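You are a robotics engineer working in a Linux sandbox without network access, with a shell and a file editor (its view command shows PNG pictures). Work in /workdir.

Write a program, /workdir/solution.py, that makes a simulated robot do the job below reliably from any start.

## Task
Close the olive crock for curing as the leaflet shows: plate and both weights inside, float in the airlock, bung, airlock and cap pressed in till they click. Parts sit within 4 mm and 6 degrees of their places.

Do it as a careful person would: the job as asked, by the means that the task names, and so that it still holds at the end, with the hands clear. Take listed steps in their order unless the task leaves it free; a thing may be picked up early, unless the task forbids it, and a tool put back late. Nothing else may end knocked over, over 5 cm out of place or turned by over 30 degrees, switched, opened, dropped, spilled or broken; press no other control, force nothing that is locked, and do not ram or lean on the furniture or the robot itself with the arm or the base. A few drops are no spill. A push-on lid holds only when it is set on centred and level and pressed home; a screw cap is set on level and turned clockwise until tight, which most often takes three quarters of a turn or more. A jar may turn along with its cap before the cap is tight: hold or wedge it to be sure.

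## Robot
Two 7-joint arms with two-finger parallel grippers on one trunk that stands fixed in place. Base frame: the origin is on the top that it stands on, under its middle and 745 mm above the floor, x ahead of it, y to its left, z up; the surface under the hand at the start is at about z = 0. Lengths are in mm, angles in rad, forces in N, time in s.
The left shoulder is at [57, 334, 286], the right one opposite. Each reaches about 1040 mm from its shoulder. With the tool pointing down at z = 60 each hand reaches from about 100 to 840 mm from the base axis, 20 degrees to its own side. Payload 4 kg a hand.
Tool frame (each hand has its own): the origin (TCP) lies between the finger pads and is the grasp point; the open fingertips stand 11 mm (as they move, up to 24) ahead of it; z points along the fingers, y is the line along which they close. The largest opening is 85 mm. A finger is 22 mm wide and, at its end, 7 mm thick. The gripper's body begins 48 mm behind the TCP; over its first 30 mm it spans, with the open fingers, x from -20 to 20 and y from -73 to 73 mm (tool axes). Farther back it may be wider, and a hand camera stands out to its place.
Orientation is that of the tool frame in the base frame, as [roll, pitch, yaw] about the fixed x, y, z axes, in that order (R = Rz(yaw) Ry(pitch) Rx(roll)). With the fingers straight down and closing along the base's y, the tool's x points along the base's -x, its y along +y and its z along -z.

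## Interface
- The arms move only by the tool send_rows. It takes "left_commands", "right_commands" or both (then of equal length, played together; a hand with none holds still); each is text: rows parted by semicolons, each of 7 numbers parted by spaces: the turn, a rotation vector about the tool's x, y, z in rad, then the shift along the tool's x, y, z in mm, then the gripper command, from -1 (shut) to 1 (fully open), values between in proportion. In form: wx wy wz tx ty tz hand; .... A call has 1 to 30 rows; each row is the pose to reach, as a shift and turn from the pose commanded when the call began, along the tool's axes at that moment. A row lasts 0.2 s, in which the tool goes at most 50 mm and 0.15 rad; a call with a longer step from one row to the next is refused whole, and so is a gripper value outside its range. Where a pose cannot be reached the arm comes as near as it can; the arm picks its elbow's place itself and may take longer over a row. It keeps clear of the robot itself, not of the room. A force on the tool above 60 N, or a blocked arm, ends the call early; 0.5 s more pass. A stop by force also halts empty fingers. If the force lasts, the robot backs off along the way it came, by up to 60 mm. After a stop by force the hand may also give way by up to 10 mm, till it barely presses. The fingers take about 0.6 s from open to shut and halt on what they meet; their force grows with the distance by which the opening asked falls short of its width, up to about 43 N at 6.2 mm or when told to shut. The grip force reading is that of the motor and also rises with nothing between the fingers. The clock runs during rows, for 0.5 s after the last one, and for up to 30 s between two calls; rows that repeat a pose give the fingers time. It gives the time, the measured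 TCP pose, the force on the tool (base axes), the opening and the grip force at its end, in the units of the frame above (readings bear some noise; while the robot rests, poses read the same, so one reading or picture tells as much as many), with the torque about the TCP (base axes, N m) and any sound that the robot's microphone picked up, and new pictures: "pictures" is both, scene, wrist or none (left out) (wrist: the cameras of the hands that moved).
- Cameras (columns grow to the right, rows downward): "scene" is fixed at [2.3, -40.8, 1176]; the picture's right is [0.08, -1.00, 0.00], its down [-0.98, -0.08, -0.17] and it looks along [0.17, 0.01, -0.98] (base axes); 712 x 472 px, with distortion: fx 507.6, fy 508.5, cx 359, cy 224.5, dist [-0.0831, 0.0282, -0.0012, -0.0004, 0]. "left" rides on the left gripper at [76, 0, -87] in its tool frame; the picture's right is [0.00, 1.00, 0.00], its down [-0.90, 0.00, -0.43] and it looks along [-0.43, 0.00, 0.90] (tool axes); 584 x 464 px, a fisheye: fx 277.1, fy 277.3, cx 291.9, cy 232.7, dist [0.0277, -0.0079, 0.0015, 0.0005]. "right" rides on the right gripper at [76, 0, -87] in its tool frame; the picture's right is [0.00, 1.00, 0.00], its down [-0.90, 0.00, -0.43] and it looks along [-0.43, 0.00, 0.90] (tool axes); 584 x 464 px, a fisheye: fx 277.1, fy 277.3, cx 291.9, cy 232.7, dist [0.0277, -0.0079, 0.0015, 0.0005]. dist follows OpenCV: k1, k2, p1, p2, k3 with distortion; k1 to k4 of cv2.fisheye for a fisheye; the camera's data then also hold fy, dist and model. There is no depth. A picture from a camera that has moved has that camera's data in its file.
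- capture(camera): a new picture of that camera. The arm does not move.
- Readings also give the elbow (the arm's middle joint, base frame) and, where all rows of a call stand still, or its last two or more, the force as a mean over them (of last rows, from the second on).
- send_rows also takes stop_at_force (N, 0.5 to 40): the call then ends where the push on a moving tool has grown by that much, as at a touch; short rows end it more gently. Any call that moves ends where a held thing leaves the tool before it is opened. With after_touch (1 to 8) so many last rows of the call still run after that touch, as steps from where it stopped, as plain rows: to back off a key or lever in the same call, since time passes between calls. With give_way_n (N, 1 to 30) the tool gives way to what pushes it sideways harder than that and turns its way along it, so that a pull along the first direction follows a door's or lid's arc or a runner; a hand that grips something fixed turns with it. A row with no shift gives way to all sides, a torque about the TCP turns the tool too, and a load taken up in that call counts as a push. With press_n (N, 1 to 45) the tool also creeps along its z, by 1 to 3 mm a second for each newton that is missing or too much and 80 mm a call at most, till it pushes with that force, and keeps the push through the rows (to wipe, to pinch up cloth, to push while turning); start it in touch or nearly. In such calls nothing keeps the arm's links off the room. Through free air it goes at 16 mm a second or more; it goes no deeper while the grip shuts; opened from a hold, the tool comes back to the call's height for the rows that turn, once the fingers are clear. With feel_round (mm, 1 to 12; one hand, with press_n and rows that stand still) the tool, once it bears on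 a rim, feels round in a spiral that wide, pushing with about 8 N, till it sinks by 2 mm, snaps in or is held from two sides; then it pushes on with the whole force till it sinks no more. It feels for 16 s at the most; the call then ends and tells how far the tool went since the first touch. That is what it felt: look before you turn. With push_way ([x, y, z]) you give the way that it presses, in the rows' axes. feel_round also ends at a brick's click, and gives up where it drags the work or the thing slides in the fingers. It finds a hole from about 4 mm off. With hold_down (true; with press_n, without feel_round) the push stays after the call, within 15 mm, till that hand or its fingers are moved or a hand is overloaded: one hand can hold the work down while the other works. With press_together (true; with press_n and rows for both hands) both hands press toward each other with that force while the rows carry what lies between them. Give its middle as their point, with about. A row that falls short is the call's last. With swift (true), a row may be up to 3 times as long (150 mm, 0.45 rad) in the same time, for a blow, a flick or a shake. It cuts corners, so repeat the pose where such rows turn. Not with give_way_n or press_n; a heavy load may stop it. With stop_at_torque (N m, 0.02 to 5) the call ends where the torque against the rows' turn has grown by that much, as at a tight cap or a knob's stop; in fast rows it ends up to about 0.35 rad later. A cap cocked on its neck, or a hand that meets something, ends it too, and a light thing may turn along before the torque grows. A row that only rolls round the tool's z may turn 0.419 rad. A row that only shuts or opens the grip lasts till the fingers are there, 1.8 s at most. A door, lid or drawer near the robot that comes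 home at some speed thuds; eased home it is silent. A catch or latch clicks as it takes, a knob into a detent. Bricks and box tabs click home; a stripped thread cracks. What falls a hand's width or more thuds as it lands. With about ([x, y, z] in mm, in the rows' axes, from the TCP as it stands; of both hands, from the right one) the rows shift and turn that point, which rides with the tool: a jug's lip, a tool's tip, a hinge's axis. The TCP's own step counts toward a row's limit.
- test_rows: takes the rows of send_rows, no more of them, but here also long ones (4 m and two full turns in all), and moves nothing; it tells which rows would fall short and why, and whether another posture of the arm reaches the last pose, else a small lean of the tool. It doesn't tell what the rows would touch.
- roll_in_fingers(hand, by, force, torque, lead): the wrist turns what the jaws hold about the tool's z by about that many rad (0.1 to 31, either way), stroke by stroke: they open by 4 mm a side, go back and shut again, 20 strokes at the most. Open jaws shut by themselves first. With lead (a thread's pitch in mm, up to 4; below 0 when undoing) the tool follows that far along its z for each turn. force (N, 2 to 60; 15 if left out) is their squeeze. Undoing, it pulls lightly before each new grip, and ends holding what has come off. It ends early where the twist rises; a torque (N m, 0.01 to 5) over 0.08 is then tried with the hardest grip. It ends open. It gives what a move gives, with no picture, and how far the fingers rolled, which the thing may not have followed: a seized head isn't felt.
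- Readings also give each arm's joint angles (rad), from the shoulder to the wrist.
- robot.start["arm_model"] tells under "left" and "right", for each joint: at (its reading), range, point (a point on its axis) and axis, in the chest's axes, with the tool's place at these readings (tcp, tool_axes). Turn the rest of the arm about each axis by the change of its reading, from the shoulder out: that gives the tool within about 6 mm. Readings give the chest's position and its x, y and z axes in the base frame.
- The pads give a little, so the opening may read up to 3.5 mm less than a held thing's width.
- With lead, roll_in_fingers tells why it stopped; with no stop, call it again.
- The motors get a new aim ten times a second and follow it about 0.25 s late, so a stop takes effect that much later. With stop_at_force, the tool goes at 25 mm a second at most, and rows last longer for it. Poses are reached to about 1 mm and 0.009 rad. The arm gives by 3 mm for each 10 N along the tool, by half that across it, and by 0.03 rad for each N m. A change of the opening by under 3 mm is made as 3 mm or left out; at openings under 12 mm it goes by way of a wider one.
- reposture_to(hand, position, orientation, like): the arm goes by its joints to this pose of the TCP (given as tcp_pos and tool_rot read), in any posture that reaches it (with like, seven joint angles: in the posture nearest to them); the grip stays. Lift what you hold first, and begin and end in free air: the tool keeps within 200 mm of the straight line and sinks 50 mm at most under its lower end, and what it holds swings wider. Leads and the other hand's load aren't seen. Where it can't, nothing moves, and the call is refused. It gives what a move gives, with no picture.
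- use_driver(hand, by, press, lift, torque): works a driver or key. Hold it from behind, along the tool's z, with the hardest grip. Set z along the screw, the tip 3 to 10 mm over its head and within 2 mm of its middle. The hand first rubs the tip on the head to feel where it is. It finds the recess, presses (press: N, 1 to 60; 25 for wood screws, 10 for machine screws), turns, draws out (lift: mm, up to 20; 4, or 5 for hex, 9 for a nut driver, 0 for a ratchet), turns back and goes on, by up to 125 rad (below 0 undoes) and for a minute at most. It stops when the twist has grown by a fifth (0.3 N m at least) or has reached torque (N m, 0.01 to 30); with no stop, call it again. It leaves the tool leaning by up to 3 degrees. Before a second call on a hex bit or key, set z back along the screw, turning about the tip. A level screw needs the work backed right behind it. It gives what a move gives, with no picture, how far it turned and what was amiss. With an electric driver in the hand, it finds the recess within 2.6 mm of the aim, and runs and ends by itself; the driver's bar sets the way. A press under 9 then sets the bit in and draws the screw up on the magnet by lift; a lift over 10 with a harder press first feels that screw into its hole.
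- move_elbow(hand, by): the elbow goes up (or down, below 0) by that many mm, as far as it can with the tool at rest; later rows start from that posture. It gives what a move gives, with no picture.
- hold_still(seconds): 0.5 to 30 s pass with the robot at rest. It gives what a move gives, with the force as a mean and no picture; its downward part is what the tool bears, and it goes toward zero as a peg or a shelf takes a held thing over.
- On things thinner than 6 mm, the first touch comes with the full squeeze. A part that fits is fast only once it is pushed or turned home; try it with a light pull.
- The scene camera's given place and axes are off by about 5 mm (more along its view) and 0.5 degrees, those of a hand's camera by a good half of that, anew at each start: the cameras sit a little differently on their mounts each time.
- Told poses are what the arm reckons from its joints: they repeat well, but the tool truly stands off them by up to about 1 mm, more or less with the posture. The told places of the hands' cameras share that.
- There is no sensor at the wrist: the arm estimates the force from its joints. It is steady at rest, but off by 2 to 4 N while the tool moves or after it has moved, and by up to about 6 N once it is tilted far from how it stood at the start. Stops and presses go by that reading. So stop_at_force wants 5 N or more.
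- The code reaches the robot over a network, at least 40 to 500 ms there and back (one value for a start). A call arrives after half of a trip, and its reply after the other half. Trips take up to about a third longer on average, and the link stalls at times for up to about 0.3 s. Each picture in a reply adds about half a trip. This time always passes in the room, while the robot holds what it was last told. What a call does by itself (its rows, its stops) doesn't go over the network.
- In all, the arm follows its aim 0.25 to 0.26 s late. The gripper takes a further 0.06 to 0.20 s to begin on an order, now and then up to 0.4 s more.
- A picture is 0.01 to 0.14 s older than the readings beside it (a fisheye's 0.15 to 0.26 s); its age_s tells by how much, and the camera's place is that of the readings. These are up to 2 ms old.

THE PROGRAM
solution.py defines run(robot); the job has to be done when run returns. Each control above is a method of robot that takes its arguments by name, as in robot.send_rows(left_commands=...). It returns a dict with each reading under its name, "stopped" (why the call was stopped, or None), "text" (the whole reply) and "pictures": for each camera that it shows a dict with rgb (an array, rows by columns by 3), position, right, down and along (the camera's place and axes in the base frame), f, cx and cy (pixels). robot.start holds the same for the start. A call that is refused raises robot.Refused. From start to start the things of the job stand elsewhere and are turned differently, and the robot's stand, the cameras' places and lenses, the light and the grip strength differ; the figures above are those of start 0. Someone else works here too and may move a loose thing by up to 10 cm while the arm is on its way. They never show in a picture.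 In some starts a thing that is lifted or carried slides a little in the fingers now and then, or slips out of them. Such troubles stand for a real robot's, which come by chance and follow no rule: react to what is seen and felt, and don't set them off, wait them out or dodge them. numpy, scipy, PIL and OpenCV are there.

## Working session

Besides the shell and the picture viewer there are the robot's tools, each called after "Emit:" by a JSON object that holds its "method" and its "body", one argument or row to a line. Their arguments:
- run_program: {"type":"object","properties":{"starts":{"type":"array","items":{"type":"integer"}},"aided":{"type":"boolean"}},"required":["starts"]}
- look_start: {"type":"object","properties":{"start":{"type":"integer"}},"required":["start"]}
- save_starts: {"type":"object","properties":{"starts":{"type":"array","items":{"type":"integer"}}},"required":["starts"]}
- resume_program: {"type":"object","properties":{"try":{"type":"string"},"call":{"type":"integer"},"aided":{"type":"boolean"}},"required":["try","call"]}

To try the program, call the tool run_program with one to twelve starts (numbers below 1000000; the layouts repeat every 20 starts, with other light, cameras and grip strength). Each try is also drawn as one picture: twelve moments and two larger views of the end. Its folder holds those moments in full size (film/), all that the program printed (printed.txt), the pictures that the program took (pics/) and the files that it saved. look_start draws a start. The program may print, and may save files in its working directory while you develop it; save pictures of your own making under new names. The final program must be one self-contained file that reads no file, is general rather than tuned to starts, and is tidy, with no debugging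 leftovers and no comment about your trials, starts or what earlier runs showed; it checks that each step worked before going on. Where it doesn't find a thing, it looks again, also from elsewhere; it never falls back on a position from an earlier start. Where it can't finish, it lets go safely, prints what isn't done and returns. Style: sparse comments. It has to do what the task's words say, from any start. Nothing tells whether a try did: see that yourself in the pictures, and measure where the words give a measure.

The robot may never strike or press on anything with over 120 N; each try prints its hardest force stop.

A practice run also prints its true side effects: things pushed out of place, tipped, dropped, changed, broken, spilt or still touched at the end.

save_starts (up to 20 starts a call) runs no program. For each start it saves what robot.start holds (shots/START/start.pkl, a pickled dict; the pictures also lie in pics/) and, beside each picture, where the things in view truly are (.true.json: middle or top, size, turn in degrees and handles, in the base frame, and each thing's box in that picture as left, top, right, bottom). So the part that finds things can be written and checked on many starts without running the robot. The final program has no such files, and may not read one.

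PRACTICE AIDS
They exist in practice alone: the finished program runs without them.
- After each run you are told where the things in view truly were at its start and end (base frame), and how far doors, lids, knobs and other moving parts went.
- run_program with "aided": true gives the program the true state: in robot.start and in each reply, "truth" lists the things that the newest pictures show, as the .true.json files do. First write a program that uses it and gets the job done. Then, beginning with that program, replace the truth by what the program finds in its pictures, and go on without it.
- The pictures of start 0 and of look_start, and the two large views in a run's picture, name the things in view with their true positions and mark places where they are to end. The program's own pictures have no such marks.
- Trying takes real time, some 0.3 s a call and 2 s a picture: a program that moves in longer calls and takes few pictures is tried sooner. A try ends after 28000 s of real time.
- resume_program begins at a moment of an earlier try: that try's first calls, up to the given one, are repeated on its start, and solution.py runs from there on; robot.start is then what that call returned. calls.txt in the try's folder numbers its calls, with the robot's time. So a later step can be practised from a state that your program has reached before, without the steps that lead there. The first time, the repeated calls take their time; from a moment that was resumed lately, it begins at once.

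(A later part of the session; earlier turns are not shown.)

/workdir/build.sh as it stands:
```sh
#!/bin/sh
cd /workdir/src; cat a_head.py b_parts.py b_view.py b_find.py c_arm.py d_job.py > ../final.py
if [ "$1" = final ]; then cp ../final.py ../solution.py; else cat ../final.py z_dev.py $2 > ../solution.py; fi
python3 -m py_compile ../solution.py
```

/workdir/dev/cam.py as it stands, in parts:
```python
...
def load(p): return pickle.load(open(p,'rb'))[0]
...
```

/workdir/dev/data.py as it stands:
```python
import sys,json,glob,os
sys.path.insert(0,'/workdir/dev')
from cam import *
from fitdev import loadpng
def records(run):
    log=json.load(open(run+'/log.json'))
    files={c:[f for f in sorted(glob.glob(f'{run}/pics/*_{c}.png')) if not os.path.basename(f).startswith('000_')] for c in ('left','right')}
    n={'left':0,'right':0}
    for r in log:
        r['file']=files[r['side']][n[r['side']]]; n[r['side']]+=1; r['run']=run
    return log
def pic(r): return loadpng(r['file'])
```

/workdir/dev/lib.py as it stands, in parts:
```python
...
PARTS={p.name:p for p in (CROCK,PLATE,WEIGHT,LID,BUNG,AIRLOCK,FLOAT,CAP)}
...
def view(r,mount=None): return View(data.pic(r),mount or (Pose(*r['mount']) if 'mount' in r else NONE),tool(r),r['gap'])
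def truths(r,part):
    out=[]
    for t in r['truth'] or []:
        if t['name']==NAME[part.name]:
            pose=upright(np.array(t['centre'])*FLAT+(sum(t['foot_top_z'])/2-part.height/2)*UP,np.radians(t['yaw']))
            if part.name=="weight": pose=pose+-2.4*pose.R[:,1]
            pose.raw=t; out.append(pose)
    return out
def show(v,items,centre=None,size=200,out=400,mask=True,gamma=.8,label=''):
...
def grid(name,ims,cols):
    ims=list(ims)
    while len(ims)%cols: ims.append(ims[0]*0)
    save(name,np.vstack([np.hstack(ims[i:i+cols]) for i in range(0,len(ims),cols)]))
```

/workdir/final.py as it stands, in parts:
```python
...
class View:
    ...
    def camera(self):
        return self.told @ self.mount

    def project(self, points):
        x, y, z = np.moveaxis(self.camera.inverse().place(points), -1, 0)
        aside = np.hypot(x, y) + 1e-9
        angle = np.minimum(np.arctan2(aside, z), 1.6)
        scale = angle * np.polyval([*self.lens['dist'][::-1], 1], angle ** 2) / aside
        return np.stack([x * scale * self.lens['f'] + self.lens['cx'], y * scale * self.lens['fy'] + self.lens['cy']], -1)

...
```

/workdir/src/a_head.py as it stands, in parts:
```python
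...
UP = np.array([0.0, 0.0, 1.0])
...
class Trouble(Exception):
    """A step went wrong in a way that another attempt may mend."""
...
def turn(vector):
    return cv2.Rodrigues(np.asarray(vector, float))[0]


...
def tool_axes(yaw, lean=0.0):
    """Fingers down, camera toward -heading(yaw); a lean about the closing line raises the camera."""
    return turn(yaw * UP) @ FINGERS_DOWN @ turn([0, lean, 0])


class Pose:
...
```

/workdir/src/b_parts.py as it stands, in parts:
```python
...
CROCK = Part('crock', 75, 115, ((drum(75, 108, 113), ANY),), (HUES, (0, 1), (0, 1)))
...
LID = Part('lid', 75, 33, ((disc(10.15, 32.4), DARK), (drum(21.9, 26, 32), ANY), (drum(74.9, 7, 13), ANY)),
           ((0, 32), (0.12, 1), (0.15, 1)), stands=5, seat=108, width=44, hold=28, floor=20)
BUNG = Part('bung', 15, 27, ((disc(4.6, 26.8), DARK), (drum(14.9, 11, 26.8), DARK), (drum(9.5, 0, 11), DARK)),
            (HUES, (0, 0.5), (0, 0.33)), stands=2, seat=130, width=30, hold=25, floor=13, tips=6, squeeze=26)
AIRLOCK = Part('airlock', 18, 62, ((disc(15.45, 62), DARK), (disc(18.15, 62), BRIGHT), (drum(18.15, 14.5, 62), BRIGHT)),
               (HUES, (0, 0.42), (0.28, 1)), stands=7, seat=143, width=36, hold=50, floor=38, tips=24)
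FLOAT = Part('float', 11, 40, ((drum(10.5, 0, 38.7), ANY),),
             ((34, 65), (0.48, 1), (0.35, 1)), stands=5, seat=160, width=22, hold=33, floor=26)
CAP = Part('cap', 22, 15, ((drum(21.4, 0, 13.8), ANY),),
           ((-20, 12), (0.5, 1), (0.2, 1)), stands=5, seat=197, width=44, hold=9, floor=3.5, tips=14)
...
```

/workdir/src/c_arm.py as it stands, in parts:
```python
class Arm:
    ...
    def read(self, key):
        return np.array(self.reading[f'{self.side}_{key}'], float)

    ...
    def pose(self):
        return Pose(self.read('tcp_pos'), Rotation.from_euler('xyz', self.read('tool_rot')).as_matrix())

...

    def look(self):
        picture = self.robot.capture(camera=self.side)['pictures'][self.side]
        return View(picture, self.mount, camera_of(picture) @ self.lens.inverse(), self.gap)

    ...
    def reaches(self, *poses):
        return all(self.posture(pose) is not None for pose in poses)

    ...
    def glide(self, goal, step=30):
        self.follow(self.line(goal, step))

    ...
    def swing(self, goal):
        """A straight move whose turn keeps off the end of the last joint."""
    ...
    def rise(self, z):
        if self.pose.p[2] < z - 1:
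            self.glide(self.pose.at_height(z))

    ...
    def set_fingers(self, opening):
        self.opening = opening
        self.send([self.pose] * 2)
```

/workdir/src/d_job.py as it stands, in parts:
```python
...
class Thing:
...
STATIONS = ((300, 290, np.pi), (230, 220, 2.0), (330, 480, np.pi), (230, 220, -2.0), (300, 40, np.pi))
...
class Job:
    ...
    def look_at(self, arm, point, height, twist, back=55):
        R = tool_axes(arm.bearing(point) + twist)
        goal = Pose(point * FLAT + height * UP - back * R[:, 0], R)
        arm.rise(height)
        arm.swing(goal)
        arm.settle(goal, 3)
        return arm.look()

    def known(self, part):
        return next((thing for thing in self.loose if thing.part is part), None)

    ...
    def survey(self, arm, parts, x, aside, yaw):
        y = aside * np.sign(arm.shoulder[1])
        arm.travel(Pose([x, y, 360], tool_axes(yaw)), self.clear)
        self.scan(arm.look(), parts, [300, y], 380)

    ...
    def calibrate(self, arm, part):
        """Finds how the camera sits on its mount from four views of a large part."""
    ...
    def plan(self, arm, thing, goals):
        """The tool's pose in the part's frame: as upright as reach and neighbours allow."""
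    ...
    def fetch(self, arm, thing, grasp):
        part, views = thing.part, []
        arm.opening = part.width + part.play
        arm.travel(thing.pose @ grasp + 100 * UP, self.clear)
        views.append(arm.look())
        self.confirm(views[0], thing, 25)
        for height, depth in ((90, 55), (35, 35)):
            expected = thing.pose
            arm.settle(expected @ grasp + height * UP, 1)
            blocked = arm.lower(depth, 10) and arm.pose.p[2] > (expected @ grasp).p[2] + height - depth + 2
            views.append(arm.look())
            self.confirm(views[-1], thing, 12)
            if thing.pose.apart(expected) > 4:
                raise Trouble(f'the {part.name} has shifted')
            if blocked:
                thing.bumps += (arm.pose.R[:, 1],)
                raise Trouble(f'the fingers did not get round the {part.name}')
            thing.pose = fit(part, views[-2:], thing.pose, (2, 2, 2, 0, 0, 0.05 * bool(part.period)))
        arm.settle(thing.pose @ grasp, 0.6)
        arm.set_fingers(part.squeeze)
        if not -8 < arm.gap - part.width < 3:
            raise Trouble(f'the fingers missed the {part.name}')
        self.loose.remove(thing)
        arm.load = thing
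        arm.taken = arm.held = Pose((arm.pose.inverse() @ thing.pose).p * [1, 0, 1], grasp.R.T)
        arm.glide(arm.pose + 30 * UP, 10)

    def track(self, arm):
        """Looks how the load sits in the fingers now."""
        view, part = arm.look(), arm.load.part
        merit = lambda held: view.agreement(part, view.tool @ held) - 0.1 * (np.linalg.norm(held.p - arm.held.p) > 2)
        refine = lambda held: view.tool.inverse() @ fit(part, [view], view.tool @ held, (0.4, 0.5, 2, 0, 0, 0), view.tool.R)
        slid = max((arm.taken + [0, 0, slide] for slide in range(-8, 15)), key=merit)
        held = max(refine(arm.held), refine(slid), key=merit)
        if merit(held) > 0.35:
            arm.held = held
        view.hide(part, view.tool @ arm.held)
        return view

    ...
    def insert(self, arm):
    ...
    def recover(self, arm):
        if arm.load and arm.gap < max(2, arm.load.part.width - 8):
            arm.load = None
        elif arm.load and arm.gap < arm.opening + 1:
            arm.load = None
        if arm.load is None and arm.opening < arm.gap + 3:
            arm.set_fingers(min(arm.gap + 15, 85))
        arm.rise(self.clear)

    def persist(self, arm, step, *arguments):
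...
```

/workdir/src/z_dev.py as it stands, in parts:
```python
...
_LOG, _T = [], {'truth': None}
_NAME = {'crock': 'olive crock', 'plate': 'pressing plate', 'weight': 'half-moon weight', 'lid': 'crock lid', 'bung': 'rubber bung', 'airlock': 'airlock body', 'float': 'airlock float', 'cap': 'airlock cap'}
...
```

```bash
cd /workdir; python3 - <<'E'
s=open('src/d_job.py').read()
s=s.replace("""        if arm.load and arm.gap < max(2, arm.load.part.width - 8):
            arm.load = None
        elif arm.load and arm.gap < arm.opening + 1:
            arm.load = None
""","""        if arm.load and not arm.holds(arm.load.part):
            arm.load = None
""")
s=s.replace("if not -8 < arm.gap - part.width < 3:","if not arm.holds(part):")
s=s.replace("""        view, part = arm.look(), arm.load.part
        merit""","""        view, part = arm.look(), arm.load.part
        if not arm.holds(part):
            raise Trouble(f'the {part.name} has slipped out')
        merit""")
open('src/d_job.py','w').write(s)
s=open('src/c_arm.py').read()
s=s.replace("""    def look(self):
""","""    def holds(self, part):
        return max(part.width - 5, part.squeeze + 1.2) < self.gap < part.width + 3

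    def look(self):
""")
open('src/c_arm.py','w').write(s)
E
./build.sh; grep -h "held \[" runs/01[345]*/out.txt | sed 's/.*gap \([0-9.]*\).*/\1/' | sort -n | tr '\n' ' '
```

```text
5.9 5.9 6.0 6.0 6.0 6.0 6.0 6.1 11.9 11.9 11.9 11.9 12.0 12.0 12.0 12.0 12.0 12.0 12.0 12.0 20.6 20.7 20.8 20.8 27.9 27.9 28.0 28.7 34.6 34.8 36.0 36.0 42.3 42.3 42.4 42.4 42.5 42.5 43.0 43.2 43.2 43.6 
```

Emit:
{"method": "run_program", "body": {
  "starts": [41,42,46],
  "aided": true
}}

```text
start 41: the program ran to its end; ended at 550 s after 316 calls; force stops 0; side effects: none; picture: runs/016_start41/film.png
truly, at the start (base frame, mm): olive crock middle [375.0, 149.0, 58.0], turned 5.0 degrees; pressing plate middle [303.0, 569.0, 24.0], turned -60.0 degrees; half-moon weight middle [262.0, 425.0, 22.0], turned -90.0 degrees; half-moon weight middle [370.0, 426.0, 22.0], turned 90.0 degrees; crock lid middle [345.0, -153.0, 22.0], turned -90.0 degrees; airlock float middle [343.0, -303.0, 25.0], turned -90.0 degrees; rubber bung middle [115.0, -251.0, 14.0], turned 36.0 degrees; airlock body middle [440.0, -308.0, 38.0], turned -90.0 degrees; airlock cap middle [455.0, -220.0, 13.0], turned -90.0 degrees; olive crock leaflet middle [605.0, 127.0, 133.0], turned -90.0 degrees; airlock tray middle [355.0, -208.0, 11.0], turned -90.0 degrees
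truly, at the end (base frame, mm): olive crock middle [375.0, 149.0, 58.0], turned 5.0 degrees; pressing plate middle [377.0, 150.0, 81.0], turned -120.0 degrees; half-moon weight middle [407.0, 132.0, 83.0], turned -120.0 degrees; half-moon weight middle [348.0, 167.0, 83.0], turned 60.0 degrees; crock lid middle [375.0, 149.0, 125.0], turned -63.0 degrees; airlock float middle [377.0, 151.0, 180.0], turned -40.0 degrees; rubber bung middle [375.0, 149.0, 144.0], turned 3.0 degrees; airlock body middle [375.0, 149.0, 174.0], turned -33.0 degrees; airlock cap middle [375.0, 149.0, 204.0], turned -48.0 degrees; balcony door left sash middle [289.0, 741.0, 362.0], slid to 0.0 (shut 0.0, open 600.0); weights tray middle [323.0, 497.0, 6.0], turned -90.0 degrees; airlock tray middle [355.0, -208.0, 11.0], turned -90.0 degrees
truly, parts that move: balcony door left sash slides from 0 (shut) to 600 (open) mm: 0 at the start, 0 to 0 on the way, 0 at the end

start 42: the program ran to its end; ended at 524 s after 325 calls; force stops 0; side effects: none; picture: runs/016_start42/film.png
truly, at the start (base frame, mm): olive crock middle [384.0, -27.0, 58.0], turned -96.0 degrees; pressing plate middle [328.0, 342.0, 24.0], turned -63.0 degrees; half-moon weight middle [283.0, 174.0, 22.0], turned -129.0 degrees; half-moon weight middle [386.0, 194.0, 22.0], turned 87.0 degrees; crock lid middle [345.0, -353.0, 22.0], turned -90.0 degrees; airlock float middle [343.0, -503.0, 25.0], turned -90.0 degrees; rubber bung middle [199.0, -483.0, 14.0], turned -32.0 degrees; airlock body middle [440.0, -508.0, 38.0], turned -90.0 degrees; airlock cap middle [455.0, -420.0, 13.0], turned -90.0 degrees; airlock tray middle [355.0, -408.0, 11.0], turned -90.0 degrees; olive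 crock leaflet middle [605.0, -73.0, 133.0], turned -90.0 degrees
truly, at the end (base frame, mm): olive crock middle [384.0, -27.0, 58.0], turned -96.0 degrees; pressing plate middle [385.0, -27.0, 81.0], turned -137.0 degrees; half-moon weight middle [409.0, -53.0, 83.0], turned -138.0 degrees; half-moon weight middle [361.0, -1.0, 83.0], turned 42.0 degrees; crock lid middle [386.0, -26.0, 125.0], turned -47.0 degrees; airlock float middle [386.0, -25.0, 180.0], turned -18.0 degrees; rubber bung middle [386.0, -26.0, 144.0], turned 57.0 degrees; airlock body middle [386.0, -26.0, 174.0], turned -17.0 degrees; airlock cap middle [386.0, -26.0, 204.0], turned -32.0 degrees; balcony door left sash middle [289.0, 541.0, 362.0], slid to 0.0 (shut 0.0, open 600.0); weights tray middle [344.0, 269.0, 6.0], turned -93.0 degrees; airlock tray middle [355.0, -408.0, 11.0], turned -90.0 degrees
truly, parts that move: balcony door left sash slides from 0 (shut) to 600 (open) mm: 0 at the start, 0 to 0 on the way, 0 at the end

start 46: the program ran to its end; ended at 418 s after 252 calls; force stops 0; side effects: none; picture: runs/016_start46/film.png
truly, at the start (base frame, mm): olive crock middle [406.0, -73.0, 58.0], turned -100.0 degrees; pressing plate middle [316.0, 400.0, 24.0], turned -57.0 degrees; half-moon weight middle [283.0, 254.0, 22.0], turned -87.0 degrees; half-moon weight middle [391.0, 260.0, 22.0], turned 93.0 degrees; crock lid middle [345.0, -303.0, 22.0], turned -90.0 degrees; airlock float middle [343.0, -453.0, 25.0], turned -90.0 degrees; rubber bung middle [122.0, -193.0, 14.0], turned -119.0 degrees; airlock body middle [440.0, -458.0, 38.0], turned -90.0 degrees; airlock cap middle [455.0, -370.0, 13.0], turned -90.0 degrees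; olive crock leaflet middle [605.0, -23.0, 133.0], turned -90.0 degrees; airlock tray middle [355.0, -358.0, 11.0], turned -90.0 degrees
truly, at the end (base frame, mm): olive crock middle [406.0, -73.0, 58.0], turned -100.0 degrees; pressing plate middle [408.0, -72.0, 81.0], turned -139.0 degrees; half-moon weight middle [432.0, -97.0, 83.0], turned -139.0 degrees; half-moon weight middle [387.0, -46.0, 83.0], turned 41.0 degrees; crock lid middle [408.0, -73.0, 125.0], turned -53.0 degrees; airlock float middle [343.0, -453.0, 25.0], turned -90.0 degrees; rubber bung middle [88.0, -234.0, 14.0], turned -107.0 degrees; airlock body middle [440.0, -458.0, 38.0], turned -90.0 degrees; airlock cap middle [455.0, -370.0, 13.0], turned -90.0 degrees; balcony door left sash middle [289.0, 591.0, 362.0], slid to 0.0 (shut 0.0, open 600.0); weights tray middle [340.0, 329.0, 6.0], turned -87.0 degrees; airlock tray middle [355.0, -358.0, 11.0], turned -90.0 degrees
truly, parts that move: balcony door left sash slides from 0 (shut) to 600 (open) mm: 0 at the start, 0 to 0 on the way, 0 at the end
the bung is not where it was
the bung is not where it was
the bung is not where it was
the bung is not where it was
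the bung is not where it was
the bung is not where it was
Not fitted: bung, airlock, float, cap
```

```bash
cd /workdir; sed -n '/DONE lid/,$p' runs/016_start46/out.txt | cut -c1-200 | head -30; for s in 41 42; do echo == $s; grep -vE "^   (find|track)|stop_at_force|press_n" runs/016_start$s/out.txt | cut -c1-170; done
```

```text
 279.8 DONE lid off [0.8, 0.4, 0.0]
 279.8 PLAN bung at [128.0, -189.0, 1.0] lean -20 twist 3.56 room 30
   find #37 bung r25: 0.79 [122.7, -193.0, -1.2] err=[0.7, -0.0, -1.2]
   294.8 right {'stop_at_force': 10} p=[121.3, -188.8, 71.9] F=[-0.1, 0.5, -1.5] gap=52.0 
   find #38 bung r12: 
   find #38 bung r130: 0.53 [91.2, -226.9, 1.0] err=[3.2, 7.1, 0.0] TILT=61; 0.50 [91.5, -220.8, 3.0] err=[3.5, 13.2, 2.0] TILT=61
the bung is not where it was
 298.5 PLAN bung at [91.0, -227.0, 1.0] lean -28 twist 2.94 room 28
   find #39 bung r25: 0.63 [91.9, -230.2, -0.5] err=[3.9, 3.8, -1.5] TILT=61
   307.8 right {'stop_at_force': 10} p=[96.5, -224.7, 72.6] F=[-0.1, -0.5, -1.1] gap=52.0 
   find #40 bung r12: 0.44 [90.6, -231.0, -1.2] err=[2.6, 3.0, -2.2] TILT=61
   311.5 right {'stop_at_force': 10} p=[96.0, -225.4, 37.7] F=[-1.3, 1.0, -1.6] gap=52.0 
   find #41 bung r12: 
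   find #41 bung r130: 
the bung is not where it was
   find #42 bung r380: 0.53 [93.1, -231.5, 1.7] err=[5.1, 2.5, 0.7] TILT=61
 321.9 PLAN bung at [93.0, -231.0, 2.0] lean -28 twist 3.27 room 30
   find #43 bung r25: 0.47 [91.1, -226.7, 2.9] err=[3.1, 7.3, 1.9] TILT=61
   335.4 right {'stop_at_force': 10} p=[91.5, -219.6, 76.2] F=[0.7, 1.8, -0.5] gap=52.0 
   find #44 bung r12: 
   find #44 bung r130: 
the bung is not where it was
   find #45 bung r380: 0.69 [94.1, -233.6, 2.8] err=[6.1, 0.4, 1.8] TILT=61; 0.46 [341.6, -451.3, 2.9] err=[253.6, -217.3, 1.9] TILT=61
 345.4 PLAN bung at [94.0, -234.0, 3.0] lean -28 twist 3.28 room 28
   find #46 bung r25: 0.52 [91.1, -224.9, 4.6] err=[3.1, 9.1, 3.6] TILT=61
   357.9 right {'stop_at_force': 10} p=[91.1, -217.1, 78.7] F=[-1.1, -0.2, -0.2] gap=52.0 
   find #47 bung r12: 0.43 [91.0, -222.6, 4.4] err=[3.0, 11.4, 3.4] TILT=61
   361.7 right {'stop_at_force': 10} p=[91.3, -216.4, 42.8] F=[-0.7, 1.7, 1.0] gap=52.0 
   find #48 bung r12: 
   find #48 bung r130: 
== 41
  mount left [-3.27  0.69  4.  ] [ 0.01  0.15 -0.05]
  65.0 PLAN plate at [304.0, 570.0, 5.0] lean 0 twist 4.46 room 61
   held [-0.1, -0.0, 40.3] gap 6.1 from [304.3, 568.9, 4.8] err=[1.3, -0.1, -0.2] yaw=-0.3
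   inserted foot-seat -0.4
 112.6 DONE plate off [0.3, -0.1, 0.0]
 112.6 PLAN weight at [377.0, 423.0, 7.0] lean 0 twist 4.43 room 18
   held [-0.5, -0.0, 43.2] gap 12.0 from [373.8, 425.0, 5.4] err=[1.4, -1.0, 0.4] yaw=-0.0
   inserted foot-seat 0.3
 157.0 DONE weight off [1.4, -0.3, 0.0]
 157.0 PLAN weight at [263.0, 424.0, 7.0] lean -8 twist 4.12 room 70
   held [4.0, -0.0, 43.7] gap 12.0 from [259.9, 425.0, 5.4] err=[0.3, -0.0, 0.4] yaw=0.1
   inserted foot-seat -0.0
 202.3 DONE weight off [-0.2, -1.6, 0.0]
  mount right [1.84 0.72 1.68] [-0.07 -0.21 -0.4 ]
 239.6 PLAN lid at [344.0, -153.0, 5.0] lean 0 twist 1.80 room 67
   held [0.3, 0.0, 42.1] gap 42.4 from [345.1, -152.7, 5.5] err=[0.1, 0.3, 0.5]
   inserted foot-seat 0.9
 290.6 DONE lid off [0.3, 1.2, 0.0]
 290.6 PLAN bung at [118.0, -250.0, 1.0] lean -32 twist 2.99 room 23
   held [13.2, 0.0, 37.4] gap 28.5 from [114.8, -251.3, 0.4] err=[-0.2, -0.3, 0.4]
   inserted foot-seat 2.0
 351.8 DONE bung off [0.5, -0.2, 0.0]
 351.8 PLAN airlock at [442.0, -309.0, 7.0] lean 0 twist 4.66 room 43
   held [0.3, 0.0, 60.6] gap 36.0 from [440.2, -307.8, 8.1] err=[0.2, 0.2, 1.1]
   inserted foot-seat 2.8
   415.8 right  p=[374.5, 149.7, 239.8] F=[0.5, -0.9, -0.5] gap=24.0 ['stopped in row 3 (right hand): the held thing left the tool; the commanded pose is now the measured
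 419.4 DONE airlock off [0.3, 0.4, 0.0]
 419.4 PLAN float at [343.0, -304.0, 5.0] lean 0 twist 1.74 room 74
   held [0.2, -0.0, 49.6] gap 20.8 from [342.8, -302.4, 4.9] err=[-0.2, 0.6, -0.1]
   inserted foot-seat 20.4
 472.9 DONE float off [1.0, 1.8, 0.0]
 472.9 PLAN cap at [459.0, -220.0, 2.0] lean 0 twist 4.71 room 48
   held [0.1, -0.0, 25.0] gap 43.2 from [455.0, -219.7, 6.1] err=[-0.0, 0.3, 1.1]
   inserted foot-seat 1.2
 536.5 DONE cap off [-0.5, -0.3, 0.0]
== 42
  mount left [4.45 2.63 2.84] [0.14 0.16 0.06]
  58.2 PLAN plate at [329.0, 342.0, 5.0] lean 0 twist 1.99 room 65
   held [0.0, -0.0, 39.5] gap 6.0 from [328.8, 342.4, 4.4] err=[0.8, 0.4, -0.6] yaw=-2.8
   inserted foot-seat -0.2
 108.0 DONE plate off [0.4, -0.2, 0.0]
 108.0 PLAN weight at [393.0, 200.0, 8.0] lean 0 twist 1.89 room 14
   held [0.3, -0.0, 43.0] gap 12.0 from [389.3, 194.2, 5.1] err=[0.9, 0.3, 0.1] yaw=0.0
   inserted foot-seat 0.4
 147.2 DONE weight off [-0.4, -0.0, 0.0]
 147.2 PLAN weight at [285.0, 182.0, 8.0] lean 0 twist 4.61 room 71
   held [-0.4, 0.0, 43.0] gap 12.0 from [281.5, 175.5, 5.2] err=[0.4, -0.0, 0.2] yaw=-0.3
   inserted foot-seat -0.4
 198.5 DONE weight off [0.3, -0.5, 0.0]
  mount right [-1.78 -2.17 -5.47] [-0.01 -0.13  0.03]
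 234.9 PLAN lid at [344.0, -353.0, 5.0] lean 0 twist 4.53 room 59
   held [0.1, 0.0, 42.1] gap 42.4 from [344.6, -352.7, 6.0] err=[-0.4, 0.3, 1.0]
   inserted foot-seat 0.6
 275.2 DONE lid off [-0.3, 0.5, 0.0]
 275.2 PLAN bung at [196.0, -484.0, 1.0] lean -8 twist 2.76 room 58
   held [3.5, 0.0, 37.2] gap 27.9 from [197.8, -481.9, -0.5] err=[-1.2, 1.1, -0.5] TILT=3
   inserted foot-seat 1.4
 336.9 DONE bung off [0.8, -0.7, 0.0]
 336.9 PLAN airlock at [436.0, -510.0, 7.0] lean 0 twist 1.75 room 42
   held [0.6, 0.0, 61.1] gap 34.8 from [439.6, -507.3, 7.7] err=[-0.4, 0.7, 0.7]
   inserted foot-seat 2.4
 396.4 DONE airlock off [0.1, 0.6, 0.0]
 396.4 PLAN float at [339.0, -505.0, 3.0] lean 0 twist 4.49 room 72
   held [-0.5, -0.0, 49.3] gap 21.6 from [341.8, -503.2, 4.2] err=[-1.2, -0.2, -0.8]
   inserted foot-seat 20.3
 447.2 DONE float off [0.1, 0.7, 0.0]
 447.2 PLAN cap at [450.0, -422.0, 2.0] lean 0 twist 1.54 room 47
   held [0.4, -0.0, 25.3] gap 43.2 from [454.6, -419.2, 5.2] err=[-0.4, 0.8, 0.2]
   inserted foot-seat 1.1
 510.6 DONE cap off [0.2, -0.3, 0.0]
```

```bash
cd /workdir; cat > /tmp/a.py <<'E'
import sys,time; sys.path.insert(0,'/workdir/dev')
from lib import *
ims=[]
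for run,ns in (('016_start46',(37,38,39,40,41,42)),('015_start20',(38,39))):
    log=data.records('/workdir/runs/'+run)
    for n in ns:
        r=log[n]; v=view(r); t=truths(r,BUNG)[0]; print(n,t.raw)
        d=np.linalg.norm(v.camera.p-t.p)
        ims.append(show(v,[],centre=v.project(np.array(t.raw['centre'])),size=int(277*70/d),out=340,gamma=.55,label=f'{run} {n}'))
grid('a',ims,4)
E
python3 /tmp/a.py
```

```text
37 {'name': 'rubber bung', 'centre': [122.0, -193.0, 14.0], 'size': [30.0, 30.0, 27.0], 'yaw': -119.0, 'tilt': 0, 'foot_top_z': [0.0, 27.0]}
38 {'name': 'rubber bung', 'centre': [88.0, -234.0, 14.0], 'size': [30.0, 30.0, 27.0], 'yaw': -107.0, 'tilt': 61, 'foot_top_z': [-7.0, 36.0]}
39 {'name': 'rubber bung', 'centre': [88.0, -234.0, 14.0], 'size': [30.0, 30.0, 27.0], 'yaw': -107.0, 'tilt': 61, 'foot_top_z': [-7.0, 36.0]}
40 {'name': 'rubber bung', 'centre': [88.0, -234.0, 14.0], 'size': [30.0, 30.0, 27.0], 'yaw': -107.0, 'tilt': 61, 'foot_top_z': [-7.0, 36.0]}
41 {'name': 'rubber bung', 'centre': [88.0, -234.0, 14.0], 'size': [30.0, 30.0, 27.0], 'yaw': -107.0, 'tilt': 61, 'foot_top_z': [-7.0, 36.0]}
42 {'name': 'rubber bung', 'centre': [88.0, -234.0, 14.0], 'size': [30.0, 30.0, 27.0], 'yaw': -107.0, 'tilt': 61, 'foot_top_z': [-7.0, 36.0]}
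38 {'name': 'rubber bung', 'centre': [137.0, -182.0, 15.0], 'size': [30.0, 30.0, 27.0], 'yaw': -148.0, 'tilt': 90, 'foot_top_z': [-4.0, 34.0]}
39 {'name': 'rubber bung', 'centre': [137.0, -182.0, 15.0], 'size': [30.0, 30.0, 27.0], 'yaw': -148.0, 'tilt': 90, 'foot_top_z': [-4.0, 34.0]}
```

View /workdir/view/a.png

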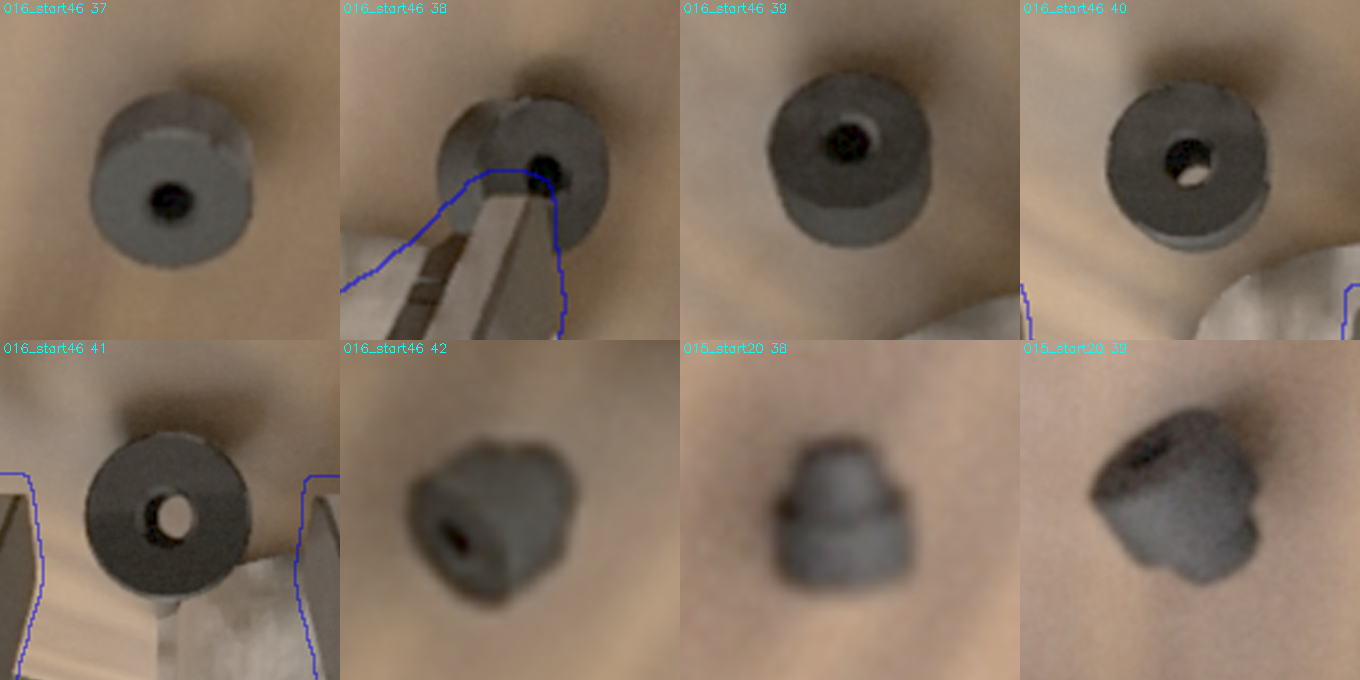

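```bash
cd /workdir; cat > src/x_lay.py <<'E'


def _assemble(self):
    arm = self.arms[1]
    self.survey(arm, (LID, CAP, FLOAT, AIRLOCK, BUNG), *STATIONS[0])
    self.calibrate(arm, LID)
    y0 = self.known(LID).pose.p[1]
    self.fitted.append(Thing(CROCK, Pose([375, y0 + 300, 0])))
    spots = {BUNG: [200, y0 + 110, 0], AIRLOCK: [240, y0 - 110, 5], FLOAT: [240, y0 - 160, 5], CAP: [450, y0 + 40, 5]}
    spots = {BUNG: [170, y0 + 20, 0], AIRLOCK: [380, y0 - 105, 5], FLOAT: [255, y0 - 130, 5], CAP: [455, y0 + 20, 5]}
    for part in (CAP, FLOAT, AIRLOCK, BUNG):
        thing = self.known(part)
        self.persist(arm, lambda arm: self.fetch(arm, self.known(part), self.plan(arm, self.known(part), [Pose([400, -200, 100], turn(a * UP)) for a in range(6)])))
        at = np.array(spots[part], float)
        tilt = {CAP: 1.95, FLOAT: 1.2, AIRLOCK: 1.25, BUNG: 1.5}[part]
        arm.rise(200)
        for yaw in np.arange(0, 6.28, 0.3):
            tool = Pose(at + 110 * UP, tool_axes(yaw, tilt))
            if arm.reaches(tool) and (tool.p - 200 * tool.R[:, 2])[0] < 420 and abs(arm.twist(Pose(tool.p, tool_axes(yaw))) - np.pi) < 1.6:
                break
        else:
            print('no tilt for', part.name)
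            tool = Pose(at + 110 * UP, tool_axes(arm.pose.yaw, 0.9))
        try:
            arm.swing(Pose(at + 200 * UP, tool_axes(tool.yaw)))
            arm.glide(tool + 90 * UP)
            arm.glide(tool + -(0 if part is CAP else 35) * UP)
        except Trouble as t:
            print(t)
        arm.set_fingers(85)
        arm.load = None
        arm.glide(arm.pose + 100 * UP)
        arm.glide(Pose(arm.pose.p, tool_axes(tool.yaw)))
        arm.look()
        t = next((t for t in _T['truth'] if t['name'] == _NAME[part.name]), None)
        print('LAID', t)
        if t:
            for h, twist, back in ((200, 1.57, 55), (130, 1.57, 0), (110, 3.14, -20), (130, 4.71, 0), (110, 4.71, -50)):
                try:
                    self.look_at(arm, np.array(t['centre']), h, twist, back)
                except Trouble as e:
                    print(e)


Job.assemble = _assemble
E
./build.sh dev x_lay.py
```

```text
(no output)
```

Emit:
{"method": "run_program", "body": {
  "starts": [43,45],
  "aided": true
}}

```text
start 43: the program ran to its end; ended at 317 s after 181 calls; force stops 0; side effects: none; picture: runs/017_start43/film.png
truly, at the start (base frame, mm): olive crock middle [409.0, 93.0, 58.0], turned -92.0 degrees; pressing plate middle [323.0, 530.0, 24.0], turned -57.0 degrees; half-moon weight middle [288.0, 384.0, 22.0], turned -87.0 degrees; half-moon weight middle [396.0, 389.0, 22.0], turned 93.0 degrees; crock lid middle [345.0, -153.0, 22.0], turned -90.0 degrees; airlock float middle [343.0, -303.0, 25.0], turned -90.0 degrees; rubber bung middle [95.0, -83.0, 14.0], turned -72.0 degrees; airlock body middle [440.0, -308.0, 38.0], turned -90.0 degrees; airlock cap middle [455.0, -220.0, 13.0], turned -90.0 degrees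; olive crock leaflet middle [610.0, 113.0, 133.0], turned -89.0 degrees; airlock tray middle [355.0, -208.0, 11.0], turned -90.0 degrees; weights tray middle [346.0, 459.0, 6.0], turned -87.0 degrees
truly, at the end (base frame, mm): olive crock middle [409.0, 93.0, 58.0], turned -92.0 degrees; pressing plate middle [323.0, 530.0, 24.0], turned -57.0 degrees; half-moon weight middle [288.0, 384.0, 22.0], turned -87.0 degrees; half-moon weight middle [396.0, 389.0, 22.0], turned 93.0 degrees; crock lid middle [345.0, -153.0, 22.0], turned -90.0 degrees; airlock float middle [259.0, -286.0, 15.0], turned -168.0 degrees; rubber bung middle [153.0, -125.0, 14.0], turned -166.0 degrees; airlock body middle [382.0, -259.0, 23.0], turned 180.0 degrees; airlock cap middle [437.0, -107.0, 13.0], turned -92.0 degrees; balcony door left sash middle [289.0, 741.0, 362.0], slid to 0.0 (shut 0.0, open 600.0); weights tray middle [346.0, 459.0, 6.0], turned -87.0 degrees; airlock tray middle [355.0, -208.0, 11.0], turned -90.0 degrees
truly, parts that move: brown carton front bottom flap turns from 90 (shut) to 0 (open) degrees: 0 at the start, 0 to 0 on the way, 0 at the end; balcony door left sash slides from 0 (shut) to 600 (open) mm: 0 at the start, 0 to 0 on the way, 0 at the end
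0, 20.0]}
no tilt for float
LAID {'name': 'airlock float', 'centre': [259.0, -286.0, 15.0], 'size': [22.0, 22.0, 40.0], 'yaw': -168.0, 'tilt': 89, 'foot_top_z': [1.0, 30.0]}
no tilt for airlock
LAID {'name': 'airlock body', 'centre': [382.0, -259.0, 23.0], 'size': [36.0, 36.0, 62.0], 'yaw': 180.0, 'tilt': 90, 'foot_top_z': [4.0, 42.0]}
no tilt for bung
LAID {'name': 'rubber bung', 'centre': [153.0, -125.0, 14.0], 'size': [30.0, 30.0, 27.0], 'yaw': -166.0, 'tilt': 180, 'foot_top_z': [0.0, 27.0]}

start 45: the program ran to its end; ended at 275 s after 178 calls; force stops 0; side effects: none; picture: runs/017_start45/film.png
truly, at the start (base frame, mm): olive crock middle [394.0, 73.0, 58.0], turned -91.0 degrees; pressing plate middle [327.0, 521.0, 24.0], turned -59.0 degrees; half-moon weight middle [266.0, 357.0, 22.0], turned 135.0 degrees; half-moon weight middle [395.0, 377.0, 22.0], turned 91.0 degrees; crock lid middle [345.0, -153.0, 22.0], turned -90.0 degrees; airlock float middle [343.0, -303.0, 25.0], turned -90.0 degrees; rubber bung middle [97.0, -149.0, 14.0], turned 110.0 degrees; airlock body middle [440.0, -308.0, 38.0], turned -90.0 degrees; airlock cap middle [455.0, -220.0, 13.0], turned -90.0 degrees; airlock tray middle [355.0, -208.0, 11.0], turned -90.0 degrees; olive crock leaflet middle [605.0, 127.0, 133.0], turned -90.0 degrees; linen tray middle [505.0, -203.0, -157.0], turned -90.0 degrees
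truly, at the end (base frame, mm): olive crock middle [394.0, 73.0, 58.0], turned -91.0 degrees; pressing plate middle [327.0, 521.0, 24.0], turned -59.0 degrees; half-moon weight middle [266.0, 357.0, 22.0], turned 135.0 degrees; half-moon weight middle [395.0, 377.0, 22.0], turned 91.0 degrees; crock lid middle [345.0, -153.0, 22.0], turned -90.0 degrees; airlock float middle [261.0, -287.0, 15.0], turned -172.0 degrees; rubber bung middle [200.0, -38.0, 15.0], turned 145.0 degrees; airlock body middle [387.0, -268.0, 23.0], turned 178.0 degrees; airlock cap middle [438.0, -106.0, 13.0], turned -95.0 degrees; balcony door left sash middle [289.0, 741.0, 362.0], slid to 0.0 (shut 0.0, open 600.0); weights tray middle [348.0, 449.0, 6.0], turned -89.0 degrees; airlock tray middle [355.0, -208.0, 11.0], turned -90.0 degrees
truly, parts that move: brown carton right bottom flap turns from 90 (shut) to 0 (open) degrees: -0 at the start, -0 to -0 on the way, -0 at the end; brown carton back bottom flap turns from 90 (shut) to 0 (open) degrees: 0 at the start, 0 to 0 on the way, 0 at the end; brown carton front bottom flap turns from 90 (shut) to 0 (open) degrees: 0 at the start, 0 to 0 on the way, 0 at the end; balcony door left sash slides from 0 (shut) to 600 (open) mm: 0 at the start, 0 to 0 on the way, 0 at the end
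.0, 20.0]}
no tilt for float
LAID {'name': 'airlock float', 'centre': [261.0, -287.0, 15.0], 'size': [22.0, 22.0, 40.0], 'yaw': -172.0, 'tilt': 89, 'foot_top_z': [1.0, 30.0]}
no tilt for airlock
LAID {'name': 'airlock body', 'centre': [387.0, -268.0, 23.0], 'size': [36.0, 36.0, 62.0], 'yaw': 178.0, 'tilt': 90, 'foot_top_z': [-1.0, 47.0]}
no tilt for bung
LAID {'name': 'rubber bung', 'centre': [200.0, -38.0, 15.0], 'size': [30.0, 30.0, 27.0], 'yaw': 145.0, 'tilt': 90, 'foot_top_z': [-3.0, 33.0]}
```

```bash
cd /workdir; grep LAID runs/017_*/out.txt | cut -c1-200; cat > /tmp/a.py <<'E'
import sys,time; sys.path.insert(0,'/workdir/dev')
from lib import *
ims=[]
log=data.records('/workdir/runs/017_start43')
print([(i,r['tag']) for i,r in enumerate(log) if 'assem' in r['tag'] or r['tag'].startswith(' ') or 'persist' not in r['tag']])
for i,r in enumerate(log):
    if r['tag'].startswith('run') or r['tag'].startswith('<') or not any(k in r['tag'] for k in('fetch','survey','calib')):
        P=PARTS.get(r['tag'].split()[-1] if r['tag'].split() else '')
        print(i,r['tag'],np.round(r['p']))
E
python3 /tmp/a.py | tail -26
```

```text
runs/017_start43/out.txt:LAID {'name': 'airlock cap', 'centre': [437.0, -107.0, 13.0], 'size': [44.0, 44.0, 15.0], 'yaw': -92.0, 'tilt': 0, 'foot_top_z': [5.0, 20.0]}
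runs/017_start43/out.txt:LAID {'name': 'airlock float', 'centre': [259.0, -286.0, 15.0], 'size': [22.0, 22.0, 40.0], 'yaw': -168.0, 'tilt': 89, 'foot_top_z': [1.0, 30.0]}
runs/017_start43/out.txt:LAID {'name': 'airlock body', 'centre': [382.0, -259.0, 23.0], 'size': [36.0, 36.0, 62.0], 'yaw': 180.0, 'tilt': 90, 'foot_top_z': [4.0, 42.0]}
runs/017_start43/out.txt:LAID {'name': 'rubber bung', 'centre': [153.0, -125.0, 14.0], 'size': [30.0, 30.0, 27.0], 'yaw': -166.0, 'tilt': 180, 'foot_top_z': [0.0, 27.0]}
runs/017_start45/out.txt:LAID {'name': 'airlock cap', 'centre': [438.0, -106.0, 13.0], 'size': [44.0, 44.0, 15.0], 'yaw': -95.0, 'tilt': 0, 'foot_top_z': [5.0, 20.0]}
runs/017_start45/out.txt:LAID {'name': 'airlock float', 'centre': [261.0, -287.0, 15.0], 'size': [22.0, 22.0, 40.0], 'yaw': -172.0, 'tilt': 89, 'foot_top_z': [1.0, 30.0]}
runs/017_start45/out.txt:LAID {'name': 'airlock body', 'centre': [387.0, -268.0, 23.0], 'size': [36.0, 36.0, 62.0], 'yaw': 178.0, 'tilt': 90, 'foot_top_z': [-1.0, 47.0]}
runs/017_start45/out.txt:LAID {'name': 'rubber bung', 'centre': [200.0, -38.0, 15.0], 'size': [30.0, 30.0, 27.0], 'yaw': 145.0, 'tilt': 90, 'foot_top_z': [-3.0, 33.0]}
[(0, 'survey<run '), (1, 'calibrate<run lid'), (2, 'calibrate<run lid'), (3, 'calibrate<run lid'), (4, 'calibrate<run lid'), (5, 'fetch<<lambda> cap'), (6, 'fetch<<lambda> cap'), (7, 'fetch<<lambda> cap'), (8, 'run<run '), (9, 'run<run '), (10, 'run<run '), (11, 'run<run '), (12, 'run<run '), (13, 'run<run '), (14, 'fetch<<lambda> float'), (15, 'fetch<<lambda> float'), (16, 'fetch<<lambda> float'), (17, 'run<run '), (18, 'run<run '), (19, 'run<run '), (20, 'run<run '), (21, 'run<run '), (22, 'run<run '), (23, 'fetch<<lambda> airlock'), (24, 'fetch<<lambda> airlock'), (25, 'fetch<<lambda> airlock'), (26, 'run<run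 '), (27, 'run<run '), (28, 'run<run '), (29, 'run<run '), (30, 'run<run '), (31, 'run<run '), (32, 'fetch<<lambda> bung'), (33, 'fetch<<lambda> bung'), (34, 'fetch<<lambda> bung'), (35, 'run<run '), (36, 'run<run '), (37, 'run<run '), (38, 'run<run '), (39, 'run<run '), (40, 'run<run ')]
8 run<run  [ 456. -135.  216.]
9 run<run  [409. -60. 199.]
10 run<run  [ 436. -106.  130.]
11 run<run  [455. -97. 110.]
12 run<run  [ 437. -107.  130.]
13 run<run  [412. -64. 110.]
17 run<run  [ 253. -284.  179.]
18 run<run  [ 247. -232.  200.]
19 run<run  [ 258. -287.  130.]
20 run<run  [ 279. -282.  109.]
21 run<run  [ 259. -286.  130.]
22 run<run  [ 249. -238.  110.]
26 run<run  [ 380. -260.  180.]
27 run<run  [ 369. -206.  200.]
28 run<run  [ 383. -259.  130.]
29 run<run  [ 402. -255.  109.]
30 run<run  [ 382. -260.  129.]
31 run<run  [ 372. -211.  109.]
35 run<run  [ 170. -134.  175.]
36 run<run  [ 103. -103.  200.]
37 run<run  [ 152. -125.  130.]
38 run<run  [ 162. -107.  110.]
39 run<run  [ 152. -125.  130.]
40 run<run  [ 108. -104.  110.]
```

```bash
cd /workdir; cat > /tmp/a.py <<'E'
import sys,time; sys.path.insert(0,'/workdir/dev')
from lib import *
ims=[]
log=data.records('/workdir/runs/017_start43')
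for P,ns in ((FLOAT,range(18,23)),(AIRLOCK,range(27,32)),(BUNG,range(36,41))):
    for n in ns:
        r=log[n]; v=view(r); t=truths(r,P)[0]
        d=np.linalg.norm(v.camera.p-t.p)
        ims.append(show(v,[],centre=v.project(np.array(t.raw['centre'])),size=int(277*(P.height+40)/d),out=290,gamma=.55 if P is BUNG else .8,label=f'{n}'))
grid('a',ims,5)
E
python3 /tmp/a.py
```

```text
(no output)
```

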